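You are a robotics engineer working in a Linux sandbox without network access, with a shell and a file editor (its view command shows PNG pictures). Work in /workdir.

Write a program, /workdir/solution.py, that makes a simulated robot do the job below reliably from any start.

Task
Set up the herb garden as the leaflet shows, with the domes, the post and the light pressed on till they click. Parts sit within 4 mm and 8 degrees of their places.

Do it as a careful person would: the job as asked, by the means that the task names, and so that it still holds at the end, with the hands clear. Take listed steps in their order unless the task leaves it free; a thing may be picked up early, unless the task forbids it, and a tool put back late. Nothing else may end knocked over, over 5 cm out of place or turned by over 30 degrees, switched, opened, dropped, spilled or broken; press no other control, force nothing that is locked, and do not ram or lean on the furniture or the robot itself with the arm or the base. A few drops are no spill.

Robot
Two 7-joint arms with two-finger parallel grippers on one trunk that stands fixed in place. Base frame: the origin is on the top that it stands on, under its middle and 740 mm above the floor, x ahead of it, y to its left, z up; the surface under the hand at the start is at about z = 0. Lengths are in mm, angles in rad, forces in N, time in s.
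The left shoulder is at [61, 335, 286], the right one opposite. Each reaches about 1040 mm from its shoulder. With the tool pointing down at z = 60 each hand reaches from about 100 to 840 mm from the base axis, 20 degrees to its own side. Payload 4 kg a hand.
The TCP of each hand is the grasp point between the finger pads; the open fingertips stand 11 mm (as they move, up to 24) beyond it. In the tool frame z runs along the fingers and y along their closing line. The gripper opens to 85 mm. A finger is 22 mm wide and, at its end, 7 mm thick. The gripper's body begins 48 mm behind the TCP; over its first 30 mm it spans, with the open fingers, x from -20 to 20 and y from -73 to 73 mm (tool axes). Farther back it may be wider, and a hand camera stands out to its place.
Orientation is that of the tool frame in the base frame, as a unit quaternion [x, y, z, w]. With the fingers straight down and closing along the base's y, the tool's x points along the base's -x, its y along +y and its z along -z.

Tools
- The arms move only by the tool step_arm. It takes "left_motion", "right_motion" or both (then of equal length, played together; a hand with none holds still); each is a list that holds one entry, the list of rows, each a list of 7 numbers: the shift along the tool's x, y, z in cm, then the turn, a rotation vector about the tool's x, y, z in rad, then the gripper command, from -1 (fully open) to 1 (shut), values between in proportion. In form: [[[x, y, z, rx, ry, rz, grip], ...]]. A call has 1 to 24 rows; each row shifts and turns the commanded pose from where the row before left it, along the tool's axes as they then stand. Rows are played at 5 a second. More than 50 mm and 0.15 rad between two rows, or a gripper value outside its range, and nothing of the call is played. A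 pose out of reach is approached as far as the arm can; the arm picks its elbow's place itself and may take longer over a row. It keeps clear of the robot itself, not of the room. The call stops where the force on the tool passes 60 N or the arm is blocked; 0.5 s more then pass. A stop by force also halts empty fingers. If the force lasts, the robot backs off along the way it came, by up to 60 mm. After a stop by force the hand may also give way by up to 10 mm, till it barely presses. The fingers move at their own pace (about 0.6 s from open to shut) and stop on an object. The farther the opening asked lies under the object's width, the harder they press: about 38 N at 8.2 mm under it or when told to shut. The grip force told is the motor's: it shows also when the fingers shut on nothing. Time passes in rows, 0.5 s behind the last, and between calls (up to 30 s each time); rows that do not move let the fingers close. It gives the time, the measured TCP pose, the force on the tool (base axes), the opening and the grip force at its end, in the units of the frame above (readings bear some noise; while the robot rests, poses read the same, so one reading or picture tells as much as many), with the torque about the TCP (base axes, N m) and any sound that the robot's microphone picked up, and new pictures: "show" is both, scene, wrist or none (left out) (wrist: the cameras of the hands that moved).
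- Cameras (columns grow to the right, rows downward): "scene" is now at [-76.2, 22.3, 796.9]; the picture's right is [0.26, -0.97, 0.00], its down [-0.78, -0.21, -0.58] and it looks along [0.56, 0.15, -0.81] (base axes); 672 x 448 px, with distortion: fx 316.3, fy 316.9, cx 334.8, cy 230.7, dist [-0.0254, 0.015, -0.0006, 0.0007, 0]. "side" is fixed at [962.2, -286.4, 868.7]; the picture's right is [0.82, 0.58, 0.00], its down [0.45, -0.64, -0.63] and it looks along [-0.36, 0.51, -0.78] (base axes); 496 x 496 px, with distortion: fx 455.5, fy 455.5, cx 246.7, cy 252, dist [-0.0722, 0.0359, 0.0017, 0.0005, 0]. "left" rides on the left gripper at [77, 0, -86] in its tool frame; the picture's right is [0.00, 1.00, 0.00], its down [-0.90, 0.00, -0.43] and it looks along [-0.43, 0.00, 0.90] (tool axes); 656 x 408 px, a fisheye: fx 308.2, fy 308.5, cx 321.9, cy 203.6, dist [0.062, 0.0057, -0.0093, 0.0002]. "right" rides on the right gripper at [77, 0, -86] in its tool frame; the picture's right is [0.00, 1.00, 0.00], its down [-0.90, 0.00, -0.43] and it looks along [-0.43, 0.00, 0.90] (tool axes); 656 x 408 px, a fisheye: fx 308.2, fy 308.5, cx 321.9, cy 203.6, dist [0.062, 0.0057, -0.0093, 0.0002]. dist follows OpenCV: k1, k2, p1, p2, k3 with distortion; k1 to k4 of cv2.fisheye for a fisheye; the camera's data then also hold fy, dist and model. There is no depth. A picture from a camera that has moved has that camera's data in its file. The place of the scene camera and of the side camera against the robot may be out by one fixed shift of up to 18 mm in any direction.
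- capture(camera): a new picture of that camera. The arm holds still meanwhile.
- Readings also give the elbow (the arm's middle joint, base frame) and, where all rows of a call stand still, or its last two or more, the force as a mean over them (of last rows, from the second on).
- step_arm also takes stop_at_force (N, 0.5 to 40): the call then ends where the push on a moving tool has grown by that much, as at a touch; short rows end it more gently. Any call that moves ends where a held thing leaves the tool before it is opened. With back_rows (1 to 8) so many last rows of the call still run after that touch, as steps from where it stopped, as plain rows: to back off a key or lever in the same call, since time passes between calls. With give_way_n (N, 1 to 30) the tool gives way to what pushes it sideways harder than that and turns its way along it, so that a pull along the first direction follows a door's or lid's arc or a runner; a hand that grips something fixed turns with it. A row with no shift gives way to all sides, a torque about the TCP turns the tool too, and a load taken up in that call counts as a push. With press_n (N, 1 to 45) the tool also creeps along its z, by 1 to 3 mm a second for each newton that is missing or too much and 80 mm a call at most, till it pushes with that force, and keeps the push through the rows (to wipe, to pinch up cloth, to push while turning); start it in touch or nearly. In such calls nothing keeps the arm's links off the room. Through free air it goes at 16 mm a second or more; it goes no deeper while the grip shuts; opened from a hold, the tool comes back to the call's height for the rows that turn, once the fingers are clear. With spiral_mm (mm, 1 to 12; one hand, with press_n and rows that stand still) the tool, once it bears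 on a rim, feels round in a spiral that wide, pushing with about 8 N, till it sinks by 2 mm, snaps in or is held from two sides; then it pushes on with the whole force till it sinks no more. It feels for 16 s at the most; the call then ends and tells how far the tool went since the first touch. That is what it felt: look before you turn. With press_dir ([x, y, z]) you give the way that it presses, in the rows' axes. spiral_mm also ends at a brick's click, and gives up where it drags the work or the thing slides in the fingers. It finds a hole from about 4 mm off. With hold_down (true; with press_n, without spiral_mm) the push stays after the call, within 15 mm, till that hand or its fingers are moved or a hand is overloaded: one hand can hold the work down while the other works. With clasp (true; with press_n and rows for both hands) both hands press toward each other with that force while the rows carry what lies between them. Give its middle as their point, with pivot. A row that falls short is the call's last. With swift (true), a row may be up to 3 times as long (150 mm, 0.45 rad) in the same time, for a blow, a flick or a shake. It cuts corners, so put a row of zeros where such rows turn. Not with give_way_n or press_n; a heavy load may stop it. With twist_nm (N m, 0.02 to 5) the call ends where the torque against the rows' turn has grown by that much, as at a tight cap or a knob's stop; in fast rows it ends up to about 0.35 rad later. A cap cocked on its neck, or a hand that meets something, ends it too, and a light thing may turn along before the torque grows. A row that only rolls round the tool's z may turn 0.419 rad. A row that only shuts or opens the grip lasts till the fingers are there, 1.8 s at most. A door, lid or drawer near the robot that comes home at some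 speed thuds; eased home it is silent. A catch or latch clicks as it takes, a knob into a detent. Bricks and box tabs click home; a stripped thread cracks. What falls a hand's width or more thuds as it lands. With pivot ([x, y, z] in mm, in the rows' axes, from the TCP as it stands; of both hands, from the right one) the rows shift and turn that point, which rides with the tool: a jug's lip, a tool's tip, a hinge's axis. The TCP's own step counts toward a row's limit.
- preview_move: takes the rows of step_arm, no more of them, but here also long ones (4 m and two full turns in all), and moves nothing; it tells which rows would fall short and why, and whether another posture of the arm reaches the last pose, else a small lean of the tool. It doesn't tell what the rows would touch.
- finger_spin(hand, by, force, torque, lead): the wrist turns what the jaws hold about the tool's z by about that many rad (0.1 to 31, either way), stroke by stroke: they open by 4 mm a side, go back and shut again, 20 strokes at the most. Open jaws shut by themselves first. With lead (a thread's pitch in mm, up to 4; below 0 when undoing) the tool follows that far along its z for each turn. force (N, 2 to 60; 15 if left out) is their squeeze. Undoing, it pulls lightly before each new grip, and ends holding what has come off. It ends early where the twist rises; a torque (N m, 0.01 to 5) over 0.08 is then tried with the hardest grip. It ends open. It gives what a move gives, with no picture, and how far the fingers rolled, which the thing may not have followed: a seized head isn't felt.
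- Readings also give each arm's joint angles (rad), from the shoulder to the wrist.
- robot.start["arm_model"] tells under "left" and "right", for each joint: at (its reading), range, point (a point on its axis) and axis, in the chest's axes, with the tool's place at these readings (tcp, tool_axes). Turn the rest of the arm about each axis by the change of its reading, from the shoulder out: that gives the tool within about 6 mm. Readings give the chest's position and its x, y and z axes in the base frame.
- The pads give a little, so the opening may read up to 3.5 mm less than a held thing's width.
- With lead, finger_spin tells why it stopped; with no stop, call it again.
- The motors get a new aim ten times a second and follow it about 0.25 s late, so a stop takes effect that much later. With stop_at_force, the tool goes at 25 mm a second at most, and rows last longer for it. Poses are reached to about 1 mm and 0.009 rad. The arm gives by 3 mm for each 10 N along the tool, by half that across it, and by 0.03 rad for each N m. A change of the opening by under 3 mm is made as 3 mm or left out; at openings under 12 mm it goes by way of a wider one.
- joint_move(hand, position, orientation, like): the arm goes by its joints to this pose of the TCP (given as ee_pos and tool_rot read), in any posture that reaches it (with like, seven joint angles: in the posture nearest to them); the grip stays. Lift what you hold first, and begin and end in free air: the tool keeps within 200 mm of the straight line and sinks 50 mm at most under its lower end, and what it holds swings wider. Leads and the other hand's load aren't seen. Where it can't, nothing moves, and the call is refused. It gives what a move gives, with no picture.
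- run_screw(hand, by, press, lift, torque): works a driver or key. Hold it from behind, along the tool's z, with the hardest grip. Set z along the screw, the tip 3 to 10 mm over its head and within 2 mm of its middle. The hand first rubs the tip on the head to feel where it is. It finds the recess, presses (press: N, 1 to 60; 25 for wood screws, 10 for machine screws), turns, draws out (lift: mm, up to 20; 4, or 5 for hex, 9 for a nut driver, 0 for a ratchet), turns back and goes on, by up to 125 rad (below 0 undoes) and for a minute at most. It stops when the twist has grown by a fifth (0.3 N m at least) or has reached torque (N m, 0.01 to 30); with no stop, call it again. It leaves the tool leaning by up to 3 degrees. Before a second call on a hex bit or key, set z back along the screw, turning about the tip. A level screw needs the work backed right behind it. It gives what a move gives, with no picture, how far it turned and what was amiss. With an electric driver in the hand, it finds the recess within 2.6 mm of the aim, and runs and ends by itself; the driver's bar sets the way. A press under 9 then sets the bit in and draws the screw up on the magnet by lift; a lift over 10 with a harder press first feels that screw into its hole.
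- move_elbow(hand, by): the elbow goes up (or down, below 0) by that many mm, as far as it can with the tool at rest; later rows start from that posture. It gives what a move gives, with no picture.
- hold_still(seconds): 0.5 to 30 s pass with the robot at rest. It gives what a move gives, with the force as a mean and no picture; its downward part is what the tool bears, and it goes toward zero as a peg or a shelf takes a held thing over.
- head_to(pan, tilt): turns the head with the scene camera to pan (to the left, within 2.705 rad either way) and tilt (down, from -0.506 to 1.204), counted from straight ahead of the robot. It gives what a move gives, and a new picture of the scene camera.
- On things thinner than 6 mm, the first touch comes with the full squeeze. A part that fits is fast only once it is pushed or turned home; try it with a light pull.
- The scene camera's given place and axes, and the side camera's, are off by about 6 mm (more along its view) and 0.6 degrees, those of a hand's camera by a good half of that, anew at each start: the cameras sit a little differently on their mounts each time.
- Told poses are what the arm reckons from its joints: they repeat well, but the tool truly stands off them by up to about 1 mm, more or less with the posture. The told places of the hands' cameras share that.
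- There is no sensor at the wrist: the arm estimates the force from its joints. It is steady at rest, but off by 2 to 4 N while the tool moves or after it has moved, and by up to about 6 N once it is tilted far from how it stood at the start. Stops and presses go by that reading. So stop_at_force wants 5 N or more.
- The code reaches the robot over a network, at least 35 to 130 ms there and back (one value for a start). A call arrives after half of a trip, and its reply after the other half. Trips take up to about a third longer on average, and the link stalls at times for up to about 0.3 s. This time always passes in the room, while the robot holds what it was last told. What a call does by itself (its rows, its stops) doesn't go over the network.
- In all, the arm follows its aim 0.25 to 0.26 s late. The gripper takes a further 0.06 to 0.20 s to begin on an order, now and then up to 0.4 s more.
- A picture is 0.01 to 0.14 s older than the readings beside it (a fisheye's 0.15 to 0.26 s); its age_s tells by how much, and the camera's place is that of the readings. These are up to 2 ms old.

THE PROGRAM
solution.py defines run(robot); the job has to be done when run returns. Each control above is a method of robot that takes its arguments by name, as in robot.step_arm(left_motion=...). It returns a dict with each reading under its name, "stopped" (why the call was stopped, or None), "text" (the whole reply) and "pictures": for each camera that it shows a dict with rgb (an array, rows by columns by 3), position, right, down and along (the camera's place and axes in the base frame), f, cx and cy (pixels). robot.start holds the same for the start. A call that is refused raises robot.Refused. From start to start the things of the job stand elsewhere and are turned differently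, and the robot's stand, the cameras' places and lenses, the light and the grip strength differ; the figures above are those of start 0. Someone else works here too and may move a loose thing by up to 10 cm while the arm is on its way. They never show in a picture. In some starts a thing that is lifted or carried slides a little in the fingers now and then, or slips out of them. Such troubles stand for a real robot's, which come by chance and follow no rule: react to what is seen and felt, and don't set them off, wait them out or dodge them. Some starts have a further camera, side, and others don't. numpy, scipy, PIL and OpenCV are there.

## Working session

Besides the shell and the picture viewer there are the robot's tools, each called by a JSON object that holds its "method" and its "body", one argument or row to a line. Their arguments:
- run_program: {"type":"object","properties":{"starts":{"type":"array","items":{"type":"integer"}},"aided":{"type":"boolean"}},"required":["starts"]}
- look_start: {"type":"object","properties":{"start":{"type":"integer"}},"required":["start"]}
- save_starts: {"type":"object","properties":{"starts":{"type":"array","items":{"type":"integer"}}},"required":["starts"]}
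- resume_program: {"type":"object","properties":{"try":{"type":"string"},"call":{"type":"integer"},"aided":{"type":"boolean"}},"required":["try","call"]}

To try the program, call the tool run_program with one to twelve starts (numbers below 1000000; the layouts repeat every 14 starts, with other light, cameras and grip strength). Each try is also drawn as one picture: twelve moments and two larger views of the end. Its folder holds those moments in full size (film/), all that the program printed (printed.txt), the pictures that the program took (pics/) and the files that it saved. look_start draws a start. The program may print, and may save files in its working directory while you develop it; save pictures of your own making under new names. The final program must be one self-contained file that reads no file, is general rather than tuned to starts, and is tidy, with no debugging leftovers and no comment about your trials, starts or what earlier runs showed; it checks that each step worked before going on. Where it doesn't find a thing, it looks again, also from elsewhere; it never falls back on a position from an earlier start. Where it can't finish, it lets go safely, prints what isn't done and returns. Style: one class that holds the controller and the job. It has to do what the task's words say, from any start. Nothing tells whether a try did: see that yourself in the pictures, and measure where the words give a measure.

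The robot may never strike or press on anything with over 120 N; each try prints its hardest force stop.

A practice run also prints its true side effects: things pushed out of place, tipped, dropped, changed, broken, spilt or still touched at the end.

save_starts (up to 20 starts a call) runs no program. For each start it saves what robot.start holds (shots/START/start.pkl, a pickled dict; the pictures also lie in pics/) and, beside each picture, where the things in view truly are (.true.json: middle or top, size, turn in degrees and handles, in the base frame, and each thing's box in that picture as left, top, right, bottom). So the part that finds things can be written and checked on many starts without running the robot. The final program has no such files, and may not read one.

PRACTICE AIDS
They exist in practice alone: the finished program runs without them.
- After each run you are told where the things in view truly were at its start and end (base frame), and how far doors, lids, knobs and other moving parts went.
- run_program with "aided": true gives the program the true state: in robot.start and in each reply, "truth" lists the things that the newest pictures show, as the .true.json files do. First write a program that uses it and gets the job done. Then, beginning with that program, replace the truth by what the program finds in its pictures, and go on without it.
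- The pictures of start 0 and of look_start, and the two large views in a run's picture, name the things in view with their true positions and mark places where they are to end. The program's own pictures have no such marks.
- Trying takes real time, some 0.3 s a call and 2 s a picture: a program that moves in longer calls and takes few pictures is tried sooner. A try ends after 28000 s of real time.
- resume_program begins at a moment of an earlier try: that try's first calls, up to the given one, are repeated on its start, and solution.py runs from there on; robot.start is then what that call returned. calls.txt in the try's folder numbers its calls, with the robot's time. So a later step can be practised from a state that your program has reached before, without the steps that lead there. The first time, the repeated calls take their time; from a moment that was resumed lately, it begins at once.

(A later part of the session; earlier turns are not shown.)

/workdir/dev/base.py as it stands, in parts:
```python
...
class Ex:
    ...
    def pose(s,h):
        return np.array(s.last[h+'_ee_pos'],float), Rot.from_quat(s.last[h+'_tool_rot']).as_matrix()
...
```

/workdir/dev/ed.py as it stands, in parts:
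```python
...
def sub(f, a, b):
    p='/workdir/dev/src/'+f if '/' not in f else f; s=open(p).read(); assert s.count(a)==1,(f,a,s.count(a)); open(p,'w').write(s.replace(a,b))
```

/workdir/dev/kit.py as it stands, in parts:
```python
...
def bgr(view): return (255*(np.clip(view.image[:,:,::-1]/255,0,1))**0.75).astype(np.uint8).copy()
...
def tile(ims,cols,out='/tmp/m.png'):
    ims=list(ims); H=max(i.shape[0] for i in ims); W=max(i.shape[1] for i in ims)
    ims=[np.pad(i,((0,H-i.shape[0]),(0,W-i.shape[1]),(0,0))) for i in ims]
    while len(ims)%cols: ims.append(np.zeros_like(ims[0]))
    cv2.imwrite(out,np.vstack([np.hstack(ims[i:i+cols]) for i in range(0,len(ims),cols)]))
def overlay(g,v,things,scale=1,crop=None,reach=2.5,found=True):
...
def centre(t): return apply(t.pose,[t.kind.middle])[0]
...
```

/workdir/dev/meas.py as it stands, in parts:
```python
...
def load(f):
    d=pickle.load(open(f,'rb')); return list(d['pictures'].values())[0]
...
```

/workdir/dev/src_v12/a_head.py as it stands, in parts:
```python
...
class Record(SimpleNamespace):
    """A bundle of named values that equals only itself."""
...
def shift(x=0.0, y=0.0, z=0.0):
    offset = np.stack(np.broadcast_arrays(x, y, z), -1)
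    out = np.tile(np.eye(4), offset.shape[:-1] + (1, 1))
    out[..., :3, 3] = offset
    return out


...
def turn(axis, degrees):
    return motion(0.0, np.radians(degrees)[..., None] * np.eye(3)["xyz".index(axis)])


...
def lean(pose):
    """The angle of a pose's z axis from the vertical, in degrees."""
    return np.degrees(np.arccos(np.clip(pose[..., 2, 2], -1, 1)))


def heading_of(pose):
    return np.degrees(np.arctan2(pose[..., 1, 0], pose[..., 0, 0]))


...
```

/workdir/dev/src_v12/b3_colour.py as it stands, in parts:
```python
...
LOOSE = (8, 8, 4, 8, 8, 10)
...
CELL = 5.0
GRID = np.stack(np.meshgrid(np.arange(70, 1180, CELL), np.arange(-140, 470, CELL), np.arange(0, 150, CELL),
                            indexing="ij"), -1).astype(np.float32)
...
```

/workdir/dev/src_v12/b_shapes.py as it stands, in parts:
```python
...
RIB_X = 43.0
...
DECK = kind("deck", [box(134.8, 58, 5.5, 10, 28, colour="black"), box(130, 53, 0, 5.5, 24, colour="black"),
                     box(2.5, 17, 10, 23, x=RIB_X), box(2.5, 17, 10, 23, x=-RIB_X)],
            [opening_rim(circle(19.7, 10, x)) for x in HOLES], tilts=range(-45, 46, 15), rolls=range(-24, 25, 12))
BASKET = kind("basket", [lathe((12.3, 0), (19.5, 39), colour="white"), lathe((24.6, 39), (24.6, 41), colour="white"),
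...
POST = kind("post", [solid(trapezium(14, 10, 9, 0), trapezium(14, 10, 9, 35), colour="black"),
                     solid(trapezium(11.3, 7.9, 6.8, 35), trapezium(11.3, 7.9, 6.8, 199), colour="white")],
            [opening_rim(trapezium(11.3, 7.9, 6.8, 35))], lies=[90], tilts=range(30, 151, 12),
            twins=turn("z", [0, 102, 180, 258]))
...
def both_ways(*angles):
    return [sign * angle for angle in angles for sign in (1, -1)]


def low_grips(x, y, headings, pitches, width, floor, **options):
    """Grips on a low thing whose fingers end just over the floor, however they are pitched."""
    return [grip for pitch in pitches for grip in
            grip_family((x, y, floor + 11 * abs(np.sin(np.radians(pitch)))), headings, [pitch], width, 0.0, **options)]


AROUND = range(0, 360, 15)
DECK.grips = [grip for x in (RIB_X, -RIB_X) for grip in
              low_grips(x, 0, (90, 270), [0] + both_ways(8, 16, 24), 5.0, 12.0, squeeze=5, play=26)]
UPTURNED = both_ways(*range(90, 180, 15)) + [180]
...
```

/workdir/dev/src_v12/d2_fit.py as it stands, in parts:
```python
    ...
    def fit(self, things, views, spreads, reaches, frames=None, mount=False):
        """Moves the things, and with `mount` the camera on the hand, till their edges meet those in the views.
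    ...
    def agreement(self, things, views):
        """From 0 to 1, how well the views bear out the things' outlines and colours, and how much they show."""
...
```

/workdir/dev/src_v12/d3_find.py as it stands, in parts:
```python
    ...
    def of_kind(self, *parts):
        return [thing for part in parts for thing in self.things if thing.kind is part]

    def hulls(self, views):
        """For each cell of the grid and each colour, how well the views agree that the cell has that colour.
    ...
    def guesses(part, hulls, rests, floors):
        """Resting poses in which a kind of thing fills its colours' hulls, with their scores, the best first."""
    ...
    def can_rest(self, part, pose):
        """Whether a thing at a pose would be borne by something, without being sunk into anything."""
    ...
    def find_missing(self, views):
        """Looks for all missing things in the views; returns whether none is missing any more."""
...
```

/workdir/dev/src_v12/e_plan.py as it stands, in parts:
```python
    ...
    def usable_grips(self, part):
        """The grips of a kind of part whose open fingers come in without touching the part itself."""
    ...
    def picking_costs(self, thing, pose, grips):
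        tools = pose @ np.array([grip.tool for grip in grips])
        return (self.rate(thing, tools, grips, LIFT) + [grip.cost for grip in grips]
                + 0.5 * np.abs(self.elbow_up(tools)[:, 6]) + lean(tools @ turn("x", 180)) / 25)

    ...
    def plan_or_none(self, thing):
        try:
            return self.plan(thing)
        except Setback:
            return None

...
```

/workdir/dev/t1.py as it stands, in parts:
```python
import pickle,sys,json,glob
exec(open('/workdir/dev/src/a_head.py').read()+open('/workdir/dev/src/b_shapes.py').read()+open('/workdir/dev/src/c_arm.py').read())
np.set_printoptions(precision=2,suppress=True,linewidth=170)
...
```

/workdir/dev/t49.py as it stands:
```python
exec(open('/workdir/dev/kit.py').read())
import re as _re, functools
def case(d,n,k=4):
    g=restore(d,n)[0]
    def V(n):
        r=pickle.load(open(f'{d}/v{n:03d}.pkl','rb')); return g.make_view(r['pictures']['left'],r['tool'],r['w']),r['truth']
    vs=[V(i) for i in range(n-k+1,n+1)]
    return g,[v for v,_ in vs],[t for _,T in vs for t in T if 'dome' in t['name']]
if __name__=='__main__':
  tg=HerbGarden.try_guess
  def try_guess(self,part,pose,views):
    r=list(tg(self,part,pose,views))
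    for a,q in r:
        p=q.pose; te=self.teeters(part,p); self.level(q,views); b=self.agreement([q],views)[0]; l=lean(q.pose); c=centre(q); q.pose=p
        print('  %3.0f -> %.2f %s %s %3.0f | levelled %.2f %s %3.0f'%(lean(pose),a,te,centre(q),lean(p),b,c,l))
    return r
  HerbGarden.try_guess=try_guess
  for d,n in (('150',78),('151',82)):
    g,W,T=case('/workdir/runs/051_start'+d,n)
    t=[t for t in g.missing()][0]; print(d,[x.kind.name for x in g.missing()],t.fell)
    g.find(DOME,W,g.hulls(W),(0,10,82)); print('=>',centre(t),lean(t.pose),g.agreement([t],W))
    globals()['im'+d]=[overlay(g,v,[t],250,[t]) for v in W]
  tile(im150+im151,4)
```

View /workdir/runs/054_start154/film.png

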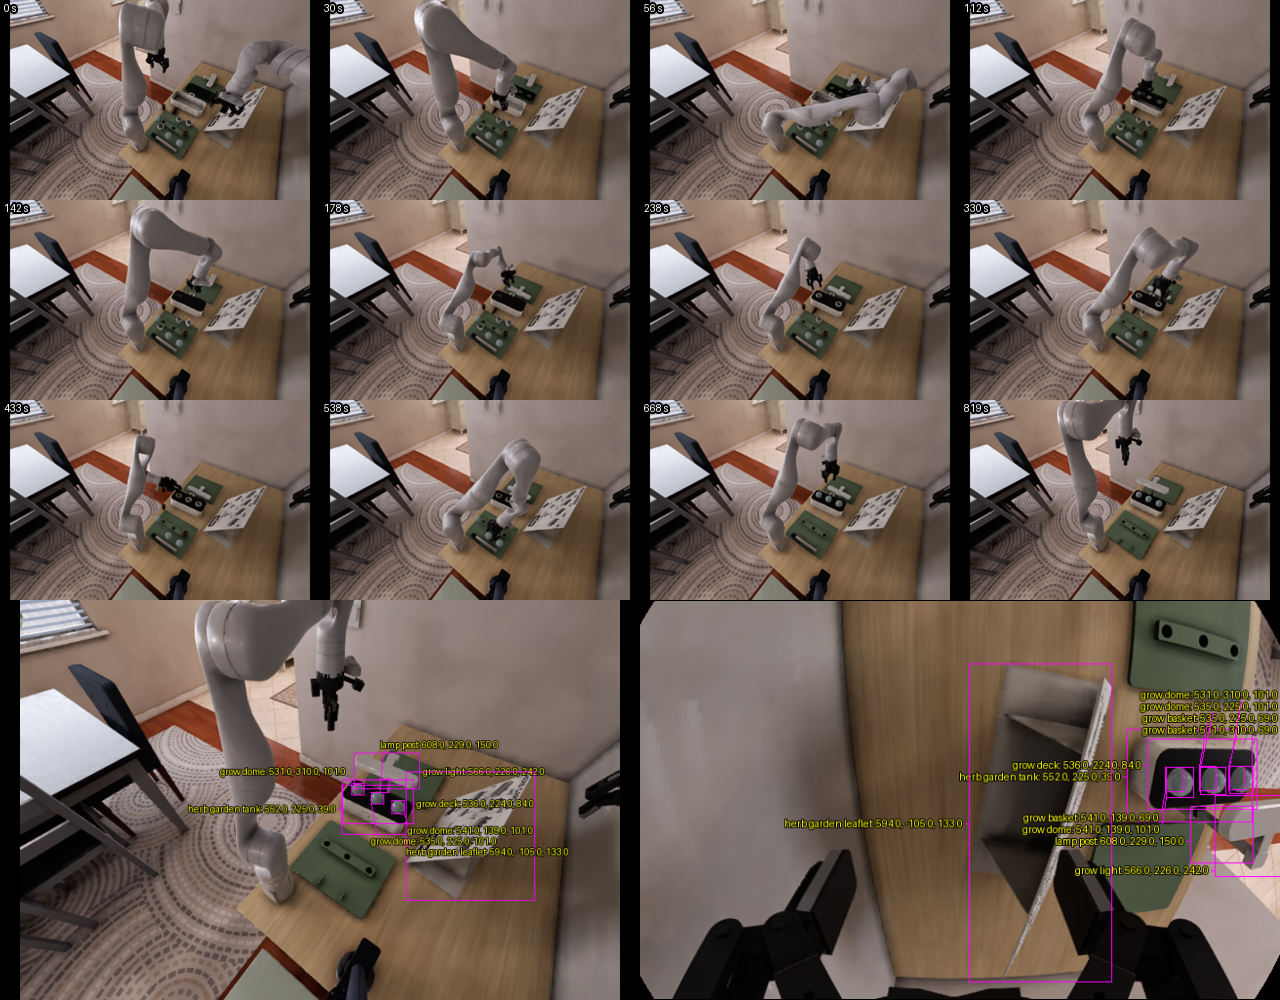

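```bash
cd /workdir; for s in 132 133 134 135 136 137; do echo "== $s"; grep -nE "DROP|find_missing|Setback|Stopping|MAKE|NUDGE|done|set up" runs/053_start$s/log.txt | cut -c1-210; done
```

```text
== 132
3:  64.6 find_missing 12 views up to v11 True []
26: 112.1 DROP at [626.1 214.2 160.8] 0.7254070310143585
27:Setback: dropped for practice
30: 138.0 find_missing 4 views up to v18 True ['deck at [636.4 174.1  86.6] tilt 7.5 yaw -85.8 | err [-0.9  1.  -0.5] true tilt 8 yaw 94']
69: 322.6 find_missing 4 views up to v42 True ['basket at [556.6 244.6  69. ] tilt 0.0 yaw -79.7 | err [ 0.2 -0.5 -0. ] true tilt 0 yaw 100']
208: 766.5 DROP at [662.3 211.8 319.5] 0.4211570701312727
210:Setback: dropped for practice
213: 793.6 find_missing 4 views up to v117 True ['post at [665.3 200.2  98.1] tilt 1.2 yaw -171.4 | err [ 2.  -0.9 -2. ] true tilt 7 yaw 0']
217:Setback: moved: post
220: 856.0 find_missing 4 views up to v122 False ['lost']
223: 914.2 find_missing 16 views up to v134 False ['lost']
226: 963.4 find_missing 22 views up to v140 False ['lost']
229:1035.5 find_missing 28 views up to v146 False ['lost']
232:1103.1 find_missing 34 views up to v152 False ['lost']
235:1169.2 find_missing 40 views up to v158 False ['lost']
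236:Stopping: not found: post
237:Not done: post, light
== 133
3:  68.2 find_missing 12 views up to v11 True []
26: 117.3 DROP at [638.9 257.  159.9] 0.7867910121658466
27:Setback: dropped for practice
30: 142.9 find_missing 4 views up to v18 False ['lost']
33: 228.6 find_missing 16 views up to v30 False ['lost']
36: 291.8 find_missing 22 views up to v36 False ['lost']
39: 358.3 find_missing 28 views up to v42 True ['deck at [697.8 227.9  53.6] tilt 49.2 yaw -81.8 | err [ 6.2 -4.7  2.6] true tilt 55 yaw -82']
41: 358.3 MAKE ROOM deck at [697.8 227.9  53.6] tilt 49.2 yaw -81.8 | err [ 6.2 -4.7  2.6] true tilt 55 yaw -82
42: 358.3 NUDGE deck at [697.8 227.9  53.6] tilt 49.2 yaw -81.8 | err [ 6.2 -4.7  2.6] true tilt 55 yaw -82
47: 431.0 find_missing 4 views up to v47 False ['lost']
50: 527.7 find_missing 16 views up to v59 False ['lost']
53: 592.8 find_missing 22 views up to v65 False ['lost']
56: 659.4 find_missing 28 views up to v71 False ['lost']
59: 728.3 find_missing 34 views up to v77 False ['lost']
62: 796.9 find_missing 40 views up to v83 False ['lost']
63:Stopping: not found: deck
64:Not done: deck, basket, basket, basket, plug, plug, plug, dome, dome, dome, post, light
== 134
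3:  66.3 find_missing 12 views up to v11 True []
26: 116.4 DROP at [599.2 227.6 160.9] 0.7606195672734176
27:Setback: dropped for practice
30: 142.8 find_missing 4 views up to v18 True ['deck at [617.5 186.9  85.5] tilt 9.1 yaw -83.4 | err [ 0.9  0.1 -0.6] true tilt 8 yaw -84']
83:Setback: moved: basket
86: 373.0 find_missing 4 views up to v49 True ['basket at [342.4 275.9  36. ] tilt 0.0 yaw 111.8 | err [-0.2  1.1 -0. ] true tilt 0 yaw 72']
203: 753.0 DROP at [650.6 132.3 319.1] 0.5467665587714243
205:Setback: dropped for practice
208: 784.2 find_missing 4 views up to v113 False ['lost']
211: 869.9 find_missing 16 views up to v125 False ['lost']
214: 933.7 find_missing 22 views up to v131 False ['lost']
217: 999.8 find_missing 28 views up to v137 False ['lost']
220:1068.5 find_missing 34 views up to v143 False ['lost']
223:1136.7 find_missing 40 views up to v149 False ['lost']
224:Stopping: not found: post
225:Not done: post, light
== 135
3:  67.1 find_missing 12 views up to v11 True []
26: 116.3 DROP at [718.6 266.  143.6] 0.30107584231579165
27:Setback: dropped for practice
30: 149.2 find_missing 4 views up to v18 True ['deck at [724.8 223.2  19.5] tilt 7.4 yaw 99.3 | err [ 0.1 -0.4 -0.5] true tilt 7 yaw -81']
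51:Setback: stopped in row 4 (left hand): the arm was blocked; the commanded pose is now the measured one
135:Setback: moved: dome
140: 510.1 find_missing 4 views up to v75 True ['dome at [182.9 364.6  20.2] tilt 14.0 yaw 180.0 | err [-0.8 -0.   0.2] true tilt 14 yaw 150']
208:Setback: stopped in row 4 (left hand): the held thing left the tool; the commanded pose is now the measured one
211: 788.8 find_missing 4 views up to v111 True ['post at [447.6 128.   99.5] tilt 0.0 yaw -2.8 | err [-1.1  0.4 -0.5] true tilt 0 yaw -2']
217: 847.1 DROP at [578.1 232.3 319. ] 0.7903468560906286
218:Setback: dropped for practice
222: 874.1 find_missing 4 views up to v118 True ['post at [342.4 228.9  24.3] tilt 98.1 yaw -97.1 | err [ 0.7  0.3 -0.7] true tilt 99 yaw -96']
254:1022.6 DROP at [754.6 247.3 316.1] 0.4580016528727052
256:Setback: dropped for practice
259:1052.8 find_missing 4 views up to v139 True ['light at [805.  274.7  21. ] tilt 0.0 yaw -77.2 | err [-0.7  0.2 -0. ] true tilt 0 yaw -77']
267:Setback: stopped in row 4 (left hand): the held thing left the tool; the commanded pose is now the measured one
270:1150.1 find_missing 4 views up to v148 True ['light at [806.  275.2  21. ] tilt 0.0 yaw -76.7 | err [-0.7  0.6 -0. ] true tilt 0 yaw -77']
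290:The herb garden is set up.
== 136
3:  62.4 find_missing 12 views up to v11 True []
26: 109.3 DROP at [543.6 274.4 158.5] 0.9868286519955674
27:Setback: dropped for practice
29: 140.8 find_missing 4 views up to v18 True ['deck at [541.6 231.8  83.5] tilt 0.0 yaw 89.8 | err [ 1.  -0.  -0.5] true tilt 0 yaw -90']
37:Setback: stopped in row 4 (left hand): the held thing left the tool; the commanded pose is now the measured one
39: 207.9 find_missing 4 views up to v27 True ['light at [936.6 274.9  21. ] tilt 0.0 yaw -25.5 | err [ 0.  0. -0.] true tilt 0 yaw -26']
66:Setback: moved: basket
70: 344.4 find_missing 4 views up to v44 True ['basket at [311.9 161.   36. ] tilt 0.0 yaw 72.3 | err [ 0.3  0.1 -0. ] true tilt 0 yaw -179']
201: 762.6 DROP at [466.4 220.6 319.3] 0.9265685560167821
202:Setback: dropped for practice
205: 792.5 find_missing 4 views up to v114 True ['post at [452.3 372.9   9.9] tilt 92.0 yaw -3.0 | err [ 0.7  0.1 -0.1] true tilt 92 yaw -2']
237: 947.3 DROP at [650.2 241.7 165.7] 0.23242890076273193
239:Setback: dropped for practice
242: 978.3 find_missing 4 views up to v135 True ['light at [668.6 242.   21. ] tilt 0.0 yaw 79.6 | err [-0.  -0.8 -0. ] true tilt 0 yaw 80']
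262:The herb garden is set up.
== 137
3:  68.3 find_missing 12 views up to v11 True []
26: 116.3 DROP at [688.3 216.  159.8] 0.6203089150854615
27:Setback: dropped for practice
30: 143.8 find_missing 4 views up to v18 False ['lost']
33: 230.0 find_missing 16 views up to v30 False ['lost']
36: 292.9 find_missing 22 views up to v36 False ['lost']
39: 358.2 find_missing 28 views up to v42 False ['lost']
42: 426.2 find_missing 34 views up to v48 False ['lost']
45: 494.7 find_missing 40 views up to v54 False ['lost']
46:Stopping: not found: deck
47:Not done: deck, basket, basket, basket, plug, plug, plug, dome, dome, dome, post, light
```

```bash
cd /workdir; cat > dev/t51.py <<'E'
__name__='x'
exec(open('/workdir/dev/t49.py').read())
def truths(d,ns,word):
    for n in ns:
        r=pickle.load(open(f'{d}/v{n:03d}.pkl','rb'))
        print(n,[(u['centre'],u['tilt'],u['yaw']) for u in r['truth'] if word in u['name']], r['tool'][:3,3])
E
cat > /tmp/a.py <<'E'
exec(open('/workdir/dev/t51.py').read())
d='/workdir/runs/053_start134'
truths(d,range(109,132),'post')
g,W,_=case(d,113)
g2,W2,_=case(d,131,4)
d='/workdir/runs/053_start132'
truths(d,range(114,140),'post')
g3,W3,_=case(d,122,4)
tile([bgr(v) for v in W+W3[:2]],2)
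E
python /tmp/a.py
```

```text
109 [([695.0, 67.0, 145.0], 0, -6.0)] [694.44  67.04 244.07]
110 [([651.0, 131.0, 100.0], 0, -42.0)] [652.73 131.93 240.87]
111 [([651.0, 131.0, 100.0], 0, -42.0)] [651.64 182.74 233.17]
112 [([651.0, 131.0, 100.0], 0, -42.0)] [607.63 106.14 233.67]
113 [([651.0, 131.0, 100.0], 0, -42.0)] [541.53 322.74 194.26]
114 [([651.0, 131.0, 100.0], 0, -42.0)] [520.33 329.94 199.96]
115 [([651.0, 131.0, 100.0], 0, -42.0)] [329.53 170.34 228.16]
116 [([651.0, 131.0, 100.0], 0, -42.0)] [300.23 299.24 200.76]
117 [([651.0, 131.0, 100.0], 0, -42.0)] [399.43 200.04 200.66]
118 [([651.0, 131.0, 100.0], 0, -42.0)] [500.63 199.73 188.96]
119 [([651.0, 131.0, 100.0], 0, -42.0)] [599.93 169.53 250.66]
120 [([651.0, 131.0, 100.0], 0, -42.0)] [760.53 259.53 200.56]
121 [([651.0, 131.0, 100.0], 0, -42.0)] [849.33 149.73 188.96]
122 [([651.0, 131.0, 100.0], 0, -42.0)] [569.53 229.93 248.66]
123 [([651.0, 131.0, 100.0], 0, -42.0)] [560.63  99.93 199.26]
124 [([651.0, 131.0, 100.0], 0, -42.0)] [379.93 100.53 189.06]
125 [([651.0, 131.0, 100.0], 0, -42.0)] [340.43 249.53 240.06]
126 [([651.0, 131.0, 100.0], 0, -42.0)] [267.13  82.13 184.76]
127 [([651.0, 131.0, 100.0], 0, -42.0)] [207.63  22.33 184.36]
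128 [([651.0, 131.0, 100.0], 0, -42.0)] [268.53  37.33 184.26]
129 [([651.0, 131.0, 100.0], 0, -42.0)] [273.93 340.03 184.26]
130 [([651.0, 131.0, 100.0], 0, -42.0)] [230.33 401.33 251.96]
131 [([651.0, 131.0, 100.0], 0, -42.0)] [230.23 278.03 251.56]
114 [([661.0, 213.0, 100.0], 0, 3.0)] [662.13 212.84 240.35]
115 [([661.0, 213.0, 100.0], 0, 3.0)] [616.93 186.64 233.35]
116 [([661.0, 213.0, 100.0], 0, 3.0)] [550.83 404.14 194.65]
117 [([662.0, 201.0, 100.0], 7, 0.0)] [662.03 161.54 233.05]
118 [([662.0, 201.0, 100.0], 7, 0.0)] [667.93 202.54 252.55]
119 [([662.0, 201.0, 100.0], 7, 0.0)] [665.43 270.04 301.35]
120 [([662.0, 201.0, 100.0], 7, 0.0)] [630.53 139.64 300.75]
121 [([662.0, 201.0, 100.0], 7, 0.0)] [665.13 199.94 309.95]
122 [([662.0, 201.0, 100.0], 7, 0.0)] [526.34 441.64 234.55]
123 [([662.0, 201.0, 100.0], 7, 0.0)] [519.74 329.74 277.45]
124 [([662.0, 201.0, 100.0], 7, 0.0)] [330.64 169.84 307.55]
125 [([662.0, 201.0, 100.0], 7, 0.0)] [299.63 300.04 278.16]
126 [([662.0, 201.0, 100.0], 7, 0.0)] [399.53 199.74 277.56]
127 [([662.0, 201.0, 100.0], 7, 0.0)] [499.93 200.44 267.66]
128 [([662.0, 201.0, 100.0], 7, 0.0)] [600.53 170.84 327.46]
129 [([662.0, 201.0, 100.0], 7, 0.0)] [759.93 260.04 278.46]
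130 [([662.0, 201.0, 100.0], 7, 0.0)] [850.63 150.44 268.56]
131 [([662.0, 201.0, 100.0], 7, 0.0)] [570.53 229.44 326.76]
132 [([662.0, 201.0, 100.0], 7, 0.0)] [560.03 100.34 277.96]
133 [([662.0, 201.0, 100.0], 7, 0.0)] [379.64 100.14 267.25]
134 [([662.0, 201.0, 100.0], 7, 0.0)] [340.44 249.94 317.65]
135 [([662.0, 201.0, 100.0], 7, 0.0)] [261.84 113.64 253.36]
136 [([662.0, 201.0, 100.0], 7, 0.0)] [283.14  28.84 251.95]
137 [([662.0, 201.0, 100.0], 7, 0.0)] [190.63  -9.26 319.55]
138 [([662.0, 201.0, 100.0], 7, 0.0)] [230.33 402.04 252.56]
139 [([662.0, 201.0, 100.0], 7, 0.0)] [260.64 286.14 251.76]
```

View /tmp/m.png

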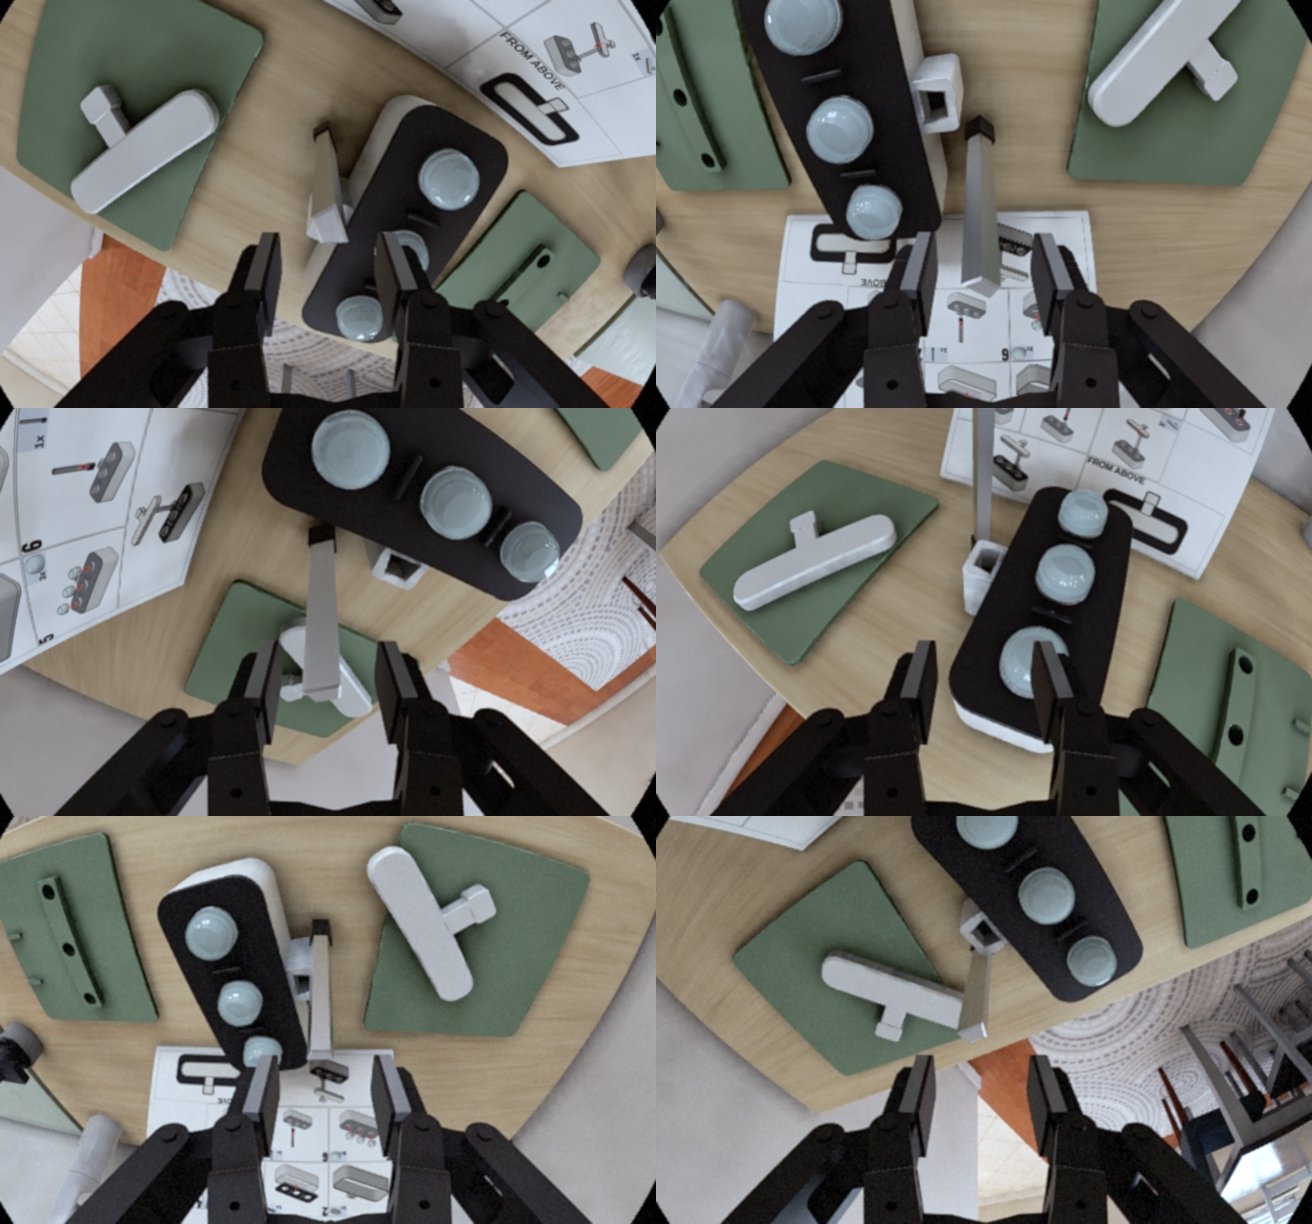

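```bash
cd /workdir; cat > /tmp/a.py <<'E'
exec(open('/workdir/dev/t51.py').read())
d='/workdir/runs/053_start134'
for n,k in ((113,4),(125,16)):
    g,W,_=case(d,n,k)
    H=g.hulls(W)
    G=g.guesses(POST,H,POST.rests[:1],(0,10,82))
    print(len(G))
    for s,p,r in G[:8]: print('%.2f'%s,p[:3,3],heading_of(p), g.can_rest(POST,p))
    near=[(s,p) for s,p,r in G if np.linalg.norm(p[:3,3]-[651,131,0])<12]
    print('near',[(round(float(s),2),p[:3,3]) for s,p in near[:3]])
    i=np.round((np.array([651,131,15])-GRID[0,0,0])/CELL).astype(int)
    print(H[i[0]-3:i[0]+4,i[1]-3:i[1]+4,i[2],5])
    for yaw_ in (-42,138,48,-132):
        q=Record(kind=POST,pose=shift(651,131,0)@turn('z',yaw_))
        g.fit([q],W,[LOOSE],(10,6,3,2)); print(yaw_,g.agreement([q],W),q.pose[:3,3],lean(q.pose),heading_of(q.pose),g.can_rest(POST,q.pose))
    p=g.of_kind(POST)[0]; print('last',p.last[:3,3],lean(p.last),heading_of(p.last))
E
python /tmp/a.py
```

```text
4499
0.41 [620. 115.   0.] 88.0 True
0.40 [620. 120.   0.] 64.0 True
0.40 [620. 120.   0.] 72.0 True
0.40 [620. 120.   0.] 48.00000000000001 True
0.39 [620. 115.   0.] 72.0 True
0.39 [620. 120.   0.] 56.0 True
0.39 [620. 120.   0.] 88.0 True
0.39 [620. 115.   0.] 80.0 True
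near [(0.34, array([650., 130.,   0.])), (0.32, array([650., 130.,   0.])), (0.31, array([645., 130.,   0.]))]
[[0.67 0.66 0.77 0.76 0.76 0.67 0.48]
 [0.49 0.64 0.87 0.98 0.95 0.47 0.35]
 [0.64 0.65 0.66 0.99 0.68 0.59 0.35]
 [0.66 0.66 0.66 0.54 0.67 0.41 0.38]
 [0.66 0.69 0.7  0.67 0.34 0.34 0.65]
 [0.25 0.7  0.99 0.67 0.48 0.32 0.08]
 [0.05 0.69 0.62 0.42 0.11 0.02 0.01]]
-42 (np.float64(0.7824913800150012), np.float64(221.3620812598737)) [651.94 130.41   0.35] 0.22311199345171548 -41.27232393775547 True
138 (np.float64(0.5978930316236353), np.float64(232.34646683324405)) [649.49 126.68   1.42] 0.9821140299489518 118.85783072712977 True
48 (np.float64(0.6081820355906089), np.float64(228.13406836816904)) [647.95 130.34  -0.02] 0.734732311959161 35.99831352307995 True
-132 (np.float64(0.5856186620927906), np.float64(226.58999899343894)) [651.96 133.29  -0.06] 0.3005552334894634 -145.2697973931515 True
last [652.15 131.44 119.69] 0.155184653714618 -47.73296880599579
6399
0.47 [615. 150.   0.] -55.99999999999999 True
0.46 [615. 150.   0.] -72.00000000000003 True
0.45 [615. 150.   0.] -96.00000000000001 True
0.45 [615. 150.   0.] -64.0 True
0.44 [615. 150.   0.] -48.000000000000036 True
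0.44 [615. 150.   0.] -80.00000000000003 True
0.44 [615. 150.  10.] -55.99999999999999 True
0.44 [615. 150.   0.] -87.99999999999999 True
near [(0.27, array([650., 130.,   0.])), (0.27, array([650., 130.,   0.])), (0.27, array([650., 130.,   0.]))]
[[0.58 0.69 0.83 0.8  0.78 0.62 0.43]
 [0.42 0.7  0.89 0.99 0.95 0.48 0.34]
 [0.54 0.72 0.74 0.76 0.51 0.48 0.25]
 [0.57 0.57 0.63 0.41 0.44 0.45 0.35]
 [0.45 0.51 0.54 0.37 0.35 0.34 0.51]
 [0.21 0.52 0.53 0.51 0.37 0.21 0.11]
 [0.03 0.47 0.52 0.31 0.08 0.02 0.02]]
-42 (np.float64(0.8142854686089501), np.float64(443.3573722267609)) [652.05 130.84   0.65] 0.041149989969256354 -40.863069462577556 True
138 (np.float64(0.6493737866949603), np.float64(439.78795955949056)) [650.45 128.     1.48] 0.25532311383019557 122.25671224819843 True
48 (np.float64(0.6089313769407733), np.float64(433.7546162544873)) [648.89 131.35   0.82] 0.4724287196818793 42.502541161927525 True
-132 (np.float64(0.6422418538340409), np.float64(429.35370971369235)) [650.9  127.92   1.19] 0.07973645107490736 -119.99559756749824 True
last [652.15 131.44 119.69] 0.155184653714618 -47.73296880599579
```

```bash
cd /workdir; cat > /tmp/a.py <<'E'
exec(open('/workdir/dev/t51.py').read())
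truths('/workdir/runs/053_start134',range(131,150),'post')
truths('/workdir/runs/053_start132',range(139,159),'post')
truths('/workdir/runs/053_start133',range(14,50,3),'deck')
truths('/workdir/runs/053_start137',range(14,50,6),'deck')
g,W,_=case('/workdir/runs/053_start133',18)
g,W2,_=case('/workdir/runs/053_start137',18)
tile([bgr(v) for v in W[:2]+W[3:]+W2[:2]+W2[3:]],3)
E
python /tmp/a.py
```

```text
131 [([651.0, 131.0, 100.0], 0, -42.0)] [230.23 278.03 251.56]
132 [([651.0, 131.0, 100.0], 0, -42.0)] [411.63  38.23 183.96]
133 [([651.0, 131.0, 100.0], 0, -42.0)] [493.93  60.23 184.46]
134 [([651.0, 131.0, 100.0], 0, -42.0)] [450.13 104.23 184.16]
135 [([651.0, 131.0, 100.0], 0, -42.0)] [427.63 301.73 183.86]
136 [([651.0, 131.0, 100.0], 0, -42.0)] [487.83 361.93 184.76]
137 [([651.0, 131.0, 100.0], 0, -42.0)] [428.72 377.73 184.17]
138 [([681.0, 114.0, 98.0], 19, -43.0)] [699.62 104.83 184.56]
139 [([713.0, 90.0, 11.0], 91, -132.0)] [661.72  37.53 184.26]
140 [([713.0, 90.0, 11.0], 91, -132.0)] [700.12  60.54 189.66]
141 [([713.0, 90.0, 11.0], 91, -132.0)] [699.92 383.84 184.26]
142 [([713.0, 90.0, 11.0], 91, -132.0)] [700.72 296.04 183.36]
143 [([713.0, 90.0, 11.0], 91, -132.0)] [661.62 317.94 183.76]
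144 [([713.0, 90.0, 11.0], 91, -132.0)] [816.52 137.34 204.26]
145 [([713.0, 90.0, 11.0], 91, -132.0)] [822.42 279.64 198.36]
146 [([713.0, 90.0, 11.0], 91, -132.0)] [696.03  59.64 198.46]
147 [([713.0, 90.0, 11.0], 91, -132.0)] [817.73 417.04 203.96]
148 [([713.0, 90.0, 11.0], 91, -132.0)] [730.53 213.34 197.76]
149 [([713.0, 90.0, 11.0], 91, -132.0)] [815.93 262.24 204.46]
139 [([662.0, 201.0, 100.0], 7, 0.0)] [260.64 286.14 251.76]
140 [([662.0, 201.0, 100.0], 7, 0.0)] [292.04 339.84 251.66]
141 [([662.0, 201.0, 100.0], 7, 0.0)] [494.64  61.04 182.36]
142 [([662.0, 201.0, 100.0], 7, 0.0)] [411.93  38.04 184.76]
143 [([662.0, 201.0, 100.0], 7, 0.0)] [450.13 104.14 184.26]
144 [([662.0, 201.0, 100.0], 7, 0.0)] [487.63 317.94 184.96]
145 [([662.0, 201.0, 100.0], 7, 0.0)] [428.13 378.24 184.26]
146 [([662.0, 201.0, 100.0], 7, 0.0)] [427.83 301.34 184.66]
147 [([662.0, 201.0, 100.0], 7, 0.0)] [661.33  38.14 184.36]
148 [([662.0, 201.0, 100.0], 7, 0.0)] [699.73 103.64 183.56]
149 [([662.0, 201.0, 100.0], 7, 0.0)] [700.23  60.14 190.16]
150 [([661.0, 326.0, 8.0], 91, 0.0)] [676.93 301.24 184.36]
151 [([661.0, 326.0, 8.0], 91, 0.0)] [700.03 384.64 183.06]
152 [([661.0, 326.0, 8.0], 91, 0.0)] [700.23 340.54 190.76]
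153 [([661.0, 326.0, 8.0], 91, 0.0)] [816.23 136.53 204.06]
154 [([661.0, 326.0, 8.0], 91, 0.0)] [822.43 280.04 197.36]
155 [([661.0, 326.0, 8.0], 91, 0.0)] [695.53  59.24 197.26]
156 [([661.0, 326.0, 8.0], 91, 0.0)] [795.33 340.53 205.36]
157 [([661.0, 326.0, 8.0], 91, 0.0)] [730.53 466.93 196.56]
158 [([661.0, 326.0, 8.0], 91, 0.0)] [729.83 212.33 197.56]
14 [([811.0, 190.0, 65.0], 1, -78.0)] [797.92 231.3   92.77]
17 [([693.0, 231.0, 51.0], 55, -82.0)] [538.56 407.59 195.1 ]
20 [([693.0, 231.0, 51.0], 55, -82.0)] [330.34 169.58 229.31]
23 [([693.0, 231.0, 51.0], 55, -82.0)] [498.96 199.89 189.7 ]
26 [([693.0, 231.0, 51.0], 55, -82.0)] [850.85 150.1  189.1 ]
29 [([693.0, 231.0, 51.0], 55, -82.0)] [379.84  99.78 189.51]
32 [([693.0, 231.0, 51.0], 55, -82.0)] [207.85  21.88 184.41]
35 [([693.0, 231.0, 51.0], 55, -82.0)] [230.46 402.29 251.42]
38 [([693.0, 231.0, 51.0], 55, -82.0)] [493.95  60.3  184.62]
41 [([693.0, 231.0, 51.0], 55, -82.0)] [488.25 362.4  184.02]
44 [([693.0, 231.0, 51.0], 55, -82.0)] [668.74 186.51 233.52]
47 [([693.0, 231.0, 51.0], 55, -82.0)] [651.25 257.6  232.93]
14 [([800.0, 183.0, 67.0], 0, 86.0)] [798.81 225.03  93.64]
20 [([694.0, 168.0, 61.0], 68, 88.0)] [329.99 170.38 230.55]
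26 [([694.0, 168.0, 61.0], 68, 88.0)] [850.19 150.64 189.28]
32 [([694.0, 168.0, 61.0], 68, 88.0)] [207.92  21.84 183.59]
38 [([694.0, 168.0, 61.0], 68, 88.0)] [494.3   60.55 184.7 ]
44 [([694.0, 168.0, 61.0], 68, 88.0)] [662.09  37.94 183.92]
```

View /tmp/m.png

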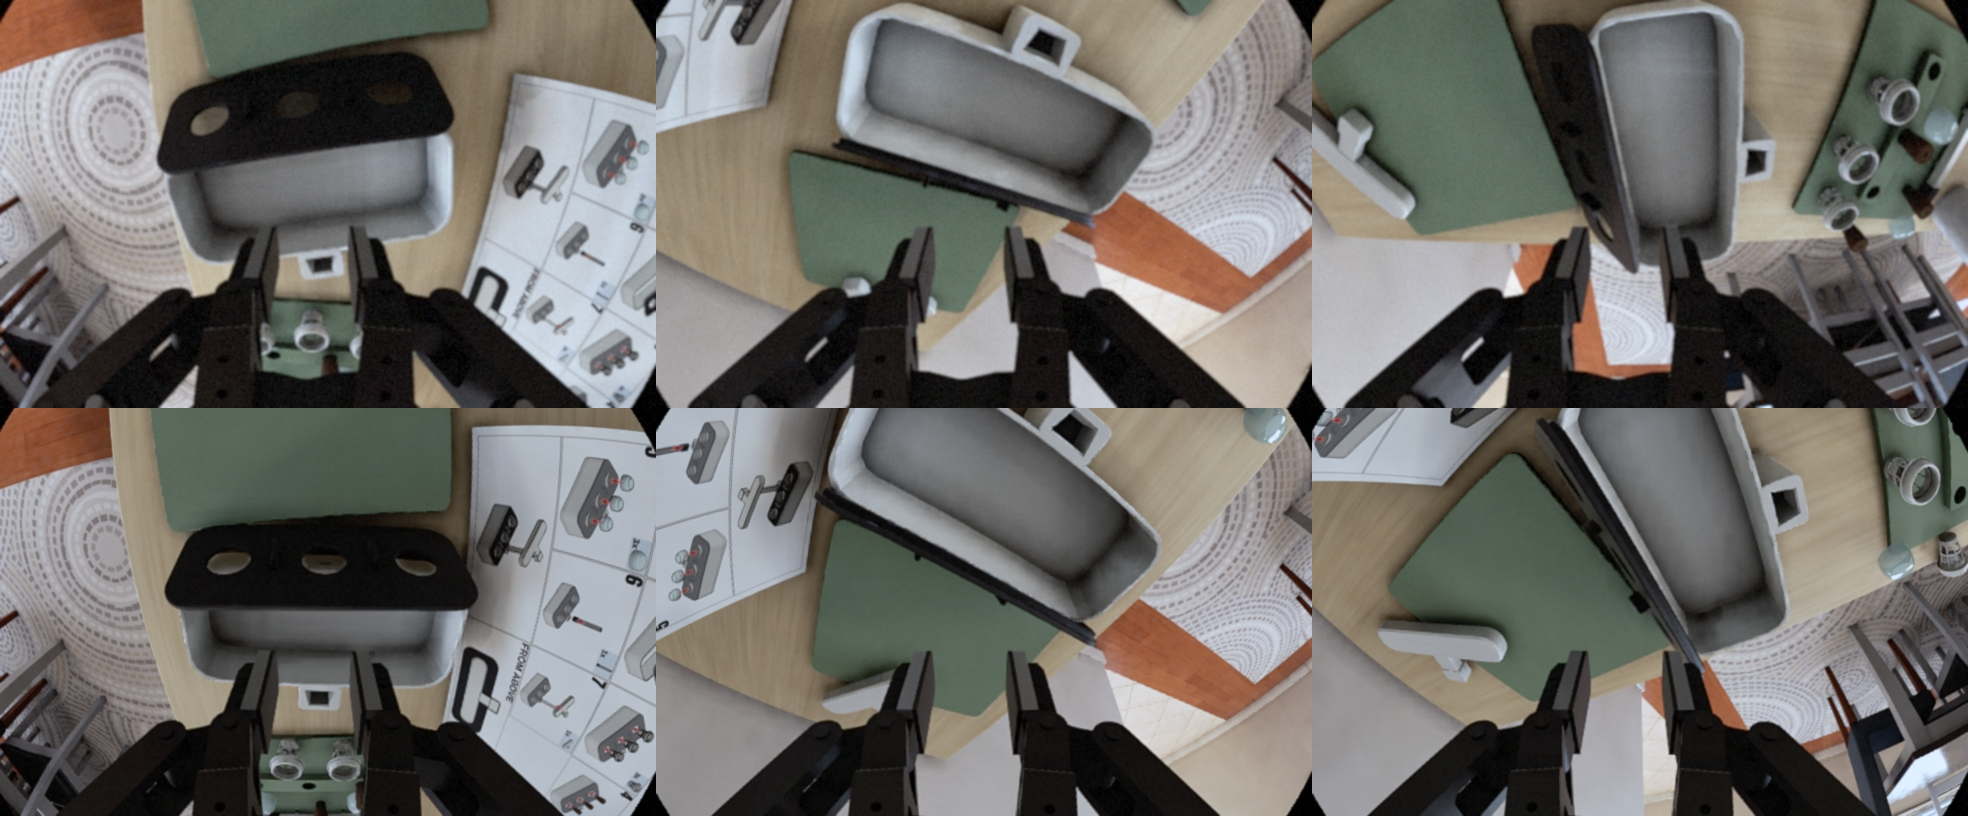

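```bash
cd /workdir; cat dev/ed.py; cat > /tmp/e.py <<'E'
exec(open('/workdir/dev/ed.py').read())
sub('b_shapes.py','tilts=range(-45, 46, 15), rolls=range(-24, 25, 12))','tilts=range(0, 73, 12), rolls=range(-24, 25, 12))')
sub('b_shapes.py','''DECK.grips = [grip for x in (RIB_X, -RIB_X) for grip in
              low_grips(x, 0, (90, 270), [0] + both_ways(8, 16, 24), 5.0, 12.0, squeeze=5, play=26)]''',
'''DECK.grips = [grip for x in (RIB_X, -RIB_X) for pitches, cost in (([0, 8, 16, 24], 0), ([35, 45, 55], 10)) for grip in
              low_grips(x, 0, (90, 270), sorted({*both_ways(*pitches)}), 5.0, 12.0, squeeze=5, play=26, cost=cost)]''')
E
python /tmp/e.py; cat > /tmp/a.py <<'E'
exec(open('/workdir/dev/t51.py').read())
print(len(DECK.grips), len(new(pickle.load(open('/workdir/runs/053_start133/start.pkl','rb'))).usable_grips(DECK)))
ims=[]
for s in (133,137,132,134,135):
    d='/workdir/runs/053_start%d'%s
    g,W,_=case(d,18); T=[u for u in pickle.load(open(d+'/v018.pkl','rb'))['truth'] if 'deck' in u['name']]
    t0=time.time(); r=g.find_missing(W); t=g.of_kind(DECK)[0]
    print(s,r,'%.0fs'%(time.time()-t0),T[0]['centre'],T[0]['tilt'],T[0]['yaw'])
    if t.pose is None: continue
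    print('   ',centre(t),lean(t.pose),heading_of(t.pose),g.agreement([t],W))
    G=g.usable_grips(DECK); c=g.picking_costs(t,t.pose,G)
    print([(round(float(a),0),round(float(180-lean(q.hold)))) for a,q in zip(c,G) if np.isfinite(a)])
    p=g.plan_or_none(t)
    if p: print('plan',p.cost,180-lean(p.grip.hold),180-lean(t.pose@p.grip.hold),p.seat,None if p.spot is None else p.spot[:3,3])
    if s in(133,137): ims+=[overlay(g,v,[t],1) for v in W[:1]+W[2:]]
if ims: tile(ims,3)
E
python /tmp/a.py
```

```text
def cut(f, a, b, new):
    p='/workdir/dev/src/'+f if '/' not in f else f; s=open(p).read(); i=s.index(a); j=s.index(b,i) if b else len(s)
    open(p,'w').write(s[:i]+new+s[j:])
def sub(f, a, b):
    p='/workdir/dev/src/'+f if '/' not in f else f; s=open(p).read(); assert s.count(a)==1,(f,a,s.count(a)); open(p,'w').write(s.replace(a,b))
52 52
133 False 62s [693.0, 231.0, 51.0] 55 -82.0
137 True 46s [694.0, 168.0, 61.0] 68 88.0
    [694.04 167.13  60.39] 68.45830755319055 88.37944427192684 (np.float64(0.7847095304863907), np.float64(435.5696799372739))
[]
132 True 56s [636.0, 173.0, 87.0] 8 94.0
    [636.44 174.07  86.57] 7.540725338833323 -85.77942050819708 (np.float64(0.7898896975795646), np.float64(451.01501207396115))
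[(4.0, 24), (8.0, 16), (17.0, 8), (10.0, 8), (0.0, 0), (11.0, 0), (1.0, 8), (27.0, 8), (2.0, 16), (3.0, 24), (23.0, 55), (17.0, 45), (15.0, 35), (15.0, 35), (17.0, 45), (17.0, 55), (12.0, 24), (15.0, 16), (4.0, 8), (0.0, 0), (1.0, 8), (2.0, 16), (3.0, 24), (16.0, 35), (15.0, 35), (20.0, 55)]
plan 0.6338173969933188 0.0 7.54072533883334 0 None
134 True 51s [616.0, 186.0, 86.0] 8 -84.0
    [617.47 186.91  85.48] 9.06098287792178 -83.42307110203045 (np.float64(0.8197755215840632), np.float64(432.14599566178254))
[(4.0, 24), (7.0, 16), (8.0, 8), (9.0, 8), (1.0, 0), (10.0, 0), (1.0, 8), (17.0, 8), (2.0, 16), (3.0, 24), (19.0, 55), (16.0, 45), (15.0, 35), (14.0, 35), (17.0, 45), (23.0, 55), (10.0, 24), (13.0, 16), (3.0, 8), (0.0, 0), (1.0, 8), (2.0, 16), (3.0, 24), (18.0, 45), (15.0, 35), (14.0, 35), (19.0, 45), (21.0, 55)]
plan 0.675346106051175 0.0 9.060982877921788 0 None
135 True 55s [725.0, 223.0, 20.0] 7 -81.0
    [724.78 223.16  19.53] 7.427811483527597 99.28265610494344 (np.float64(0.8247425631885315), np.float64(429.46143695243046))
[(4.0, 16), (12.0, 8), (1.0, 8), (0.0, 0), (1.0, 8), (3.0, 16), (6.0, 24), (6.0, 8), (1.0, 8), (9.0, 0), (1.0, 0), (11.0, 8), (2.0, 8), (3.0, 16), (4.0, 24)]
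plan 0.8330164105017026 0.0 7.4278114835275915 1 None
```

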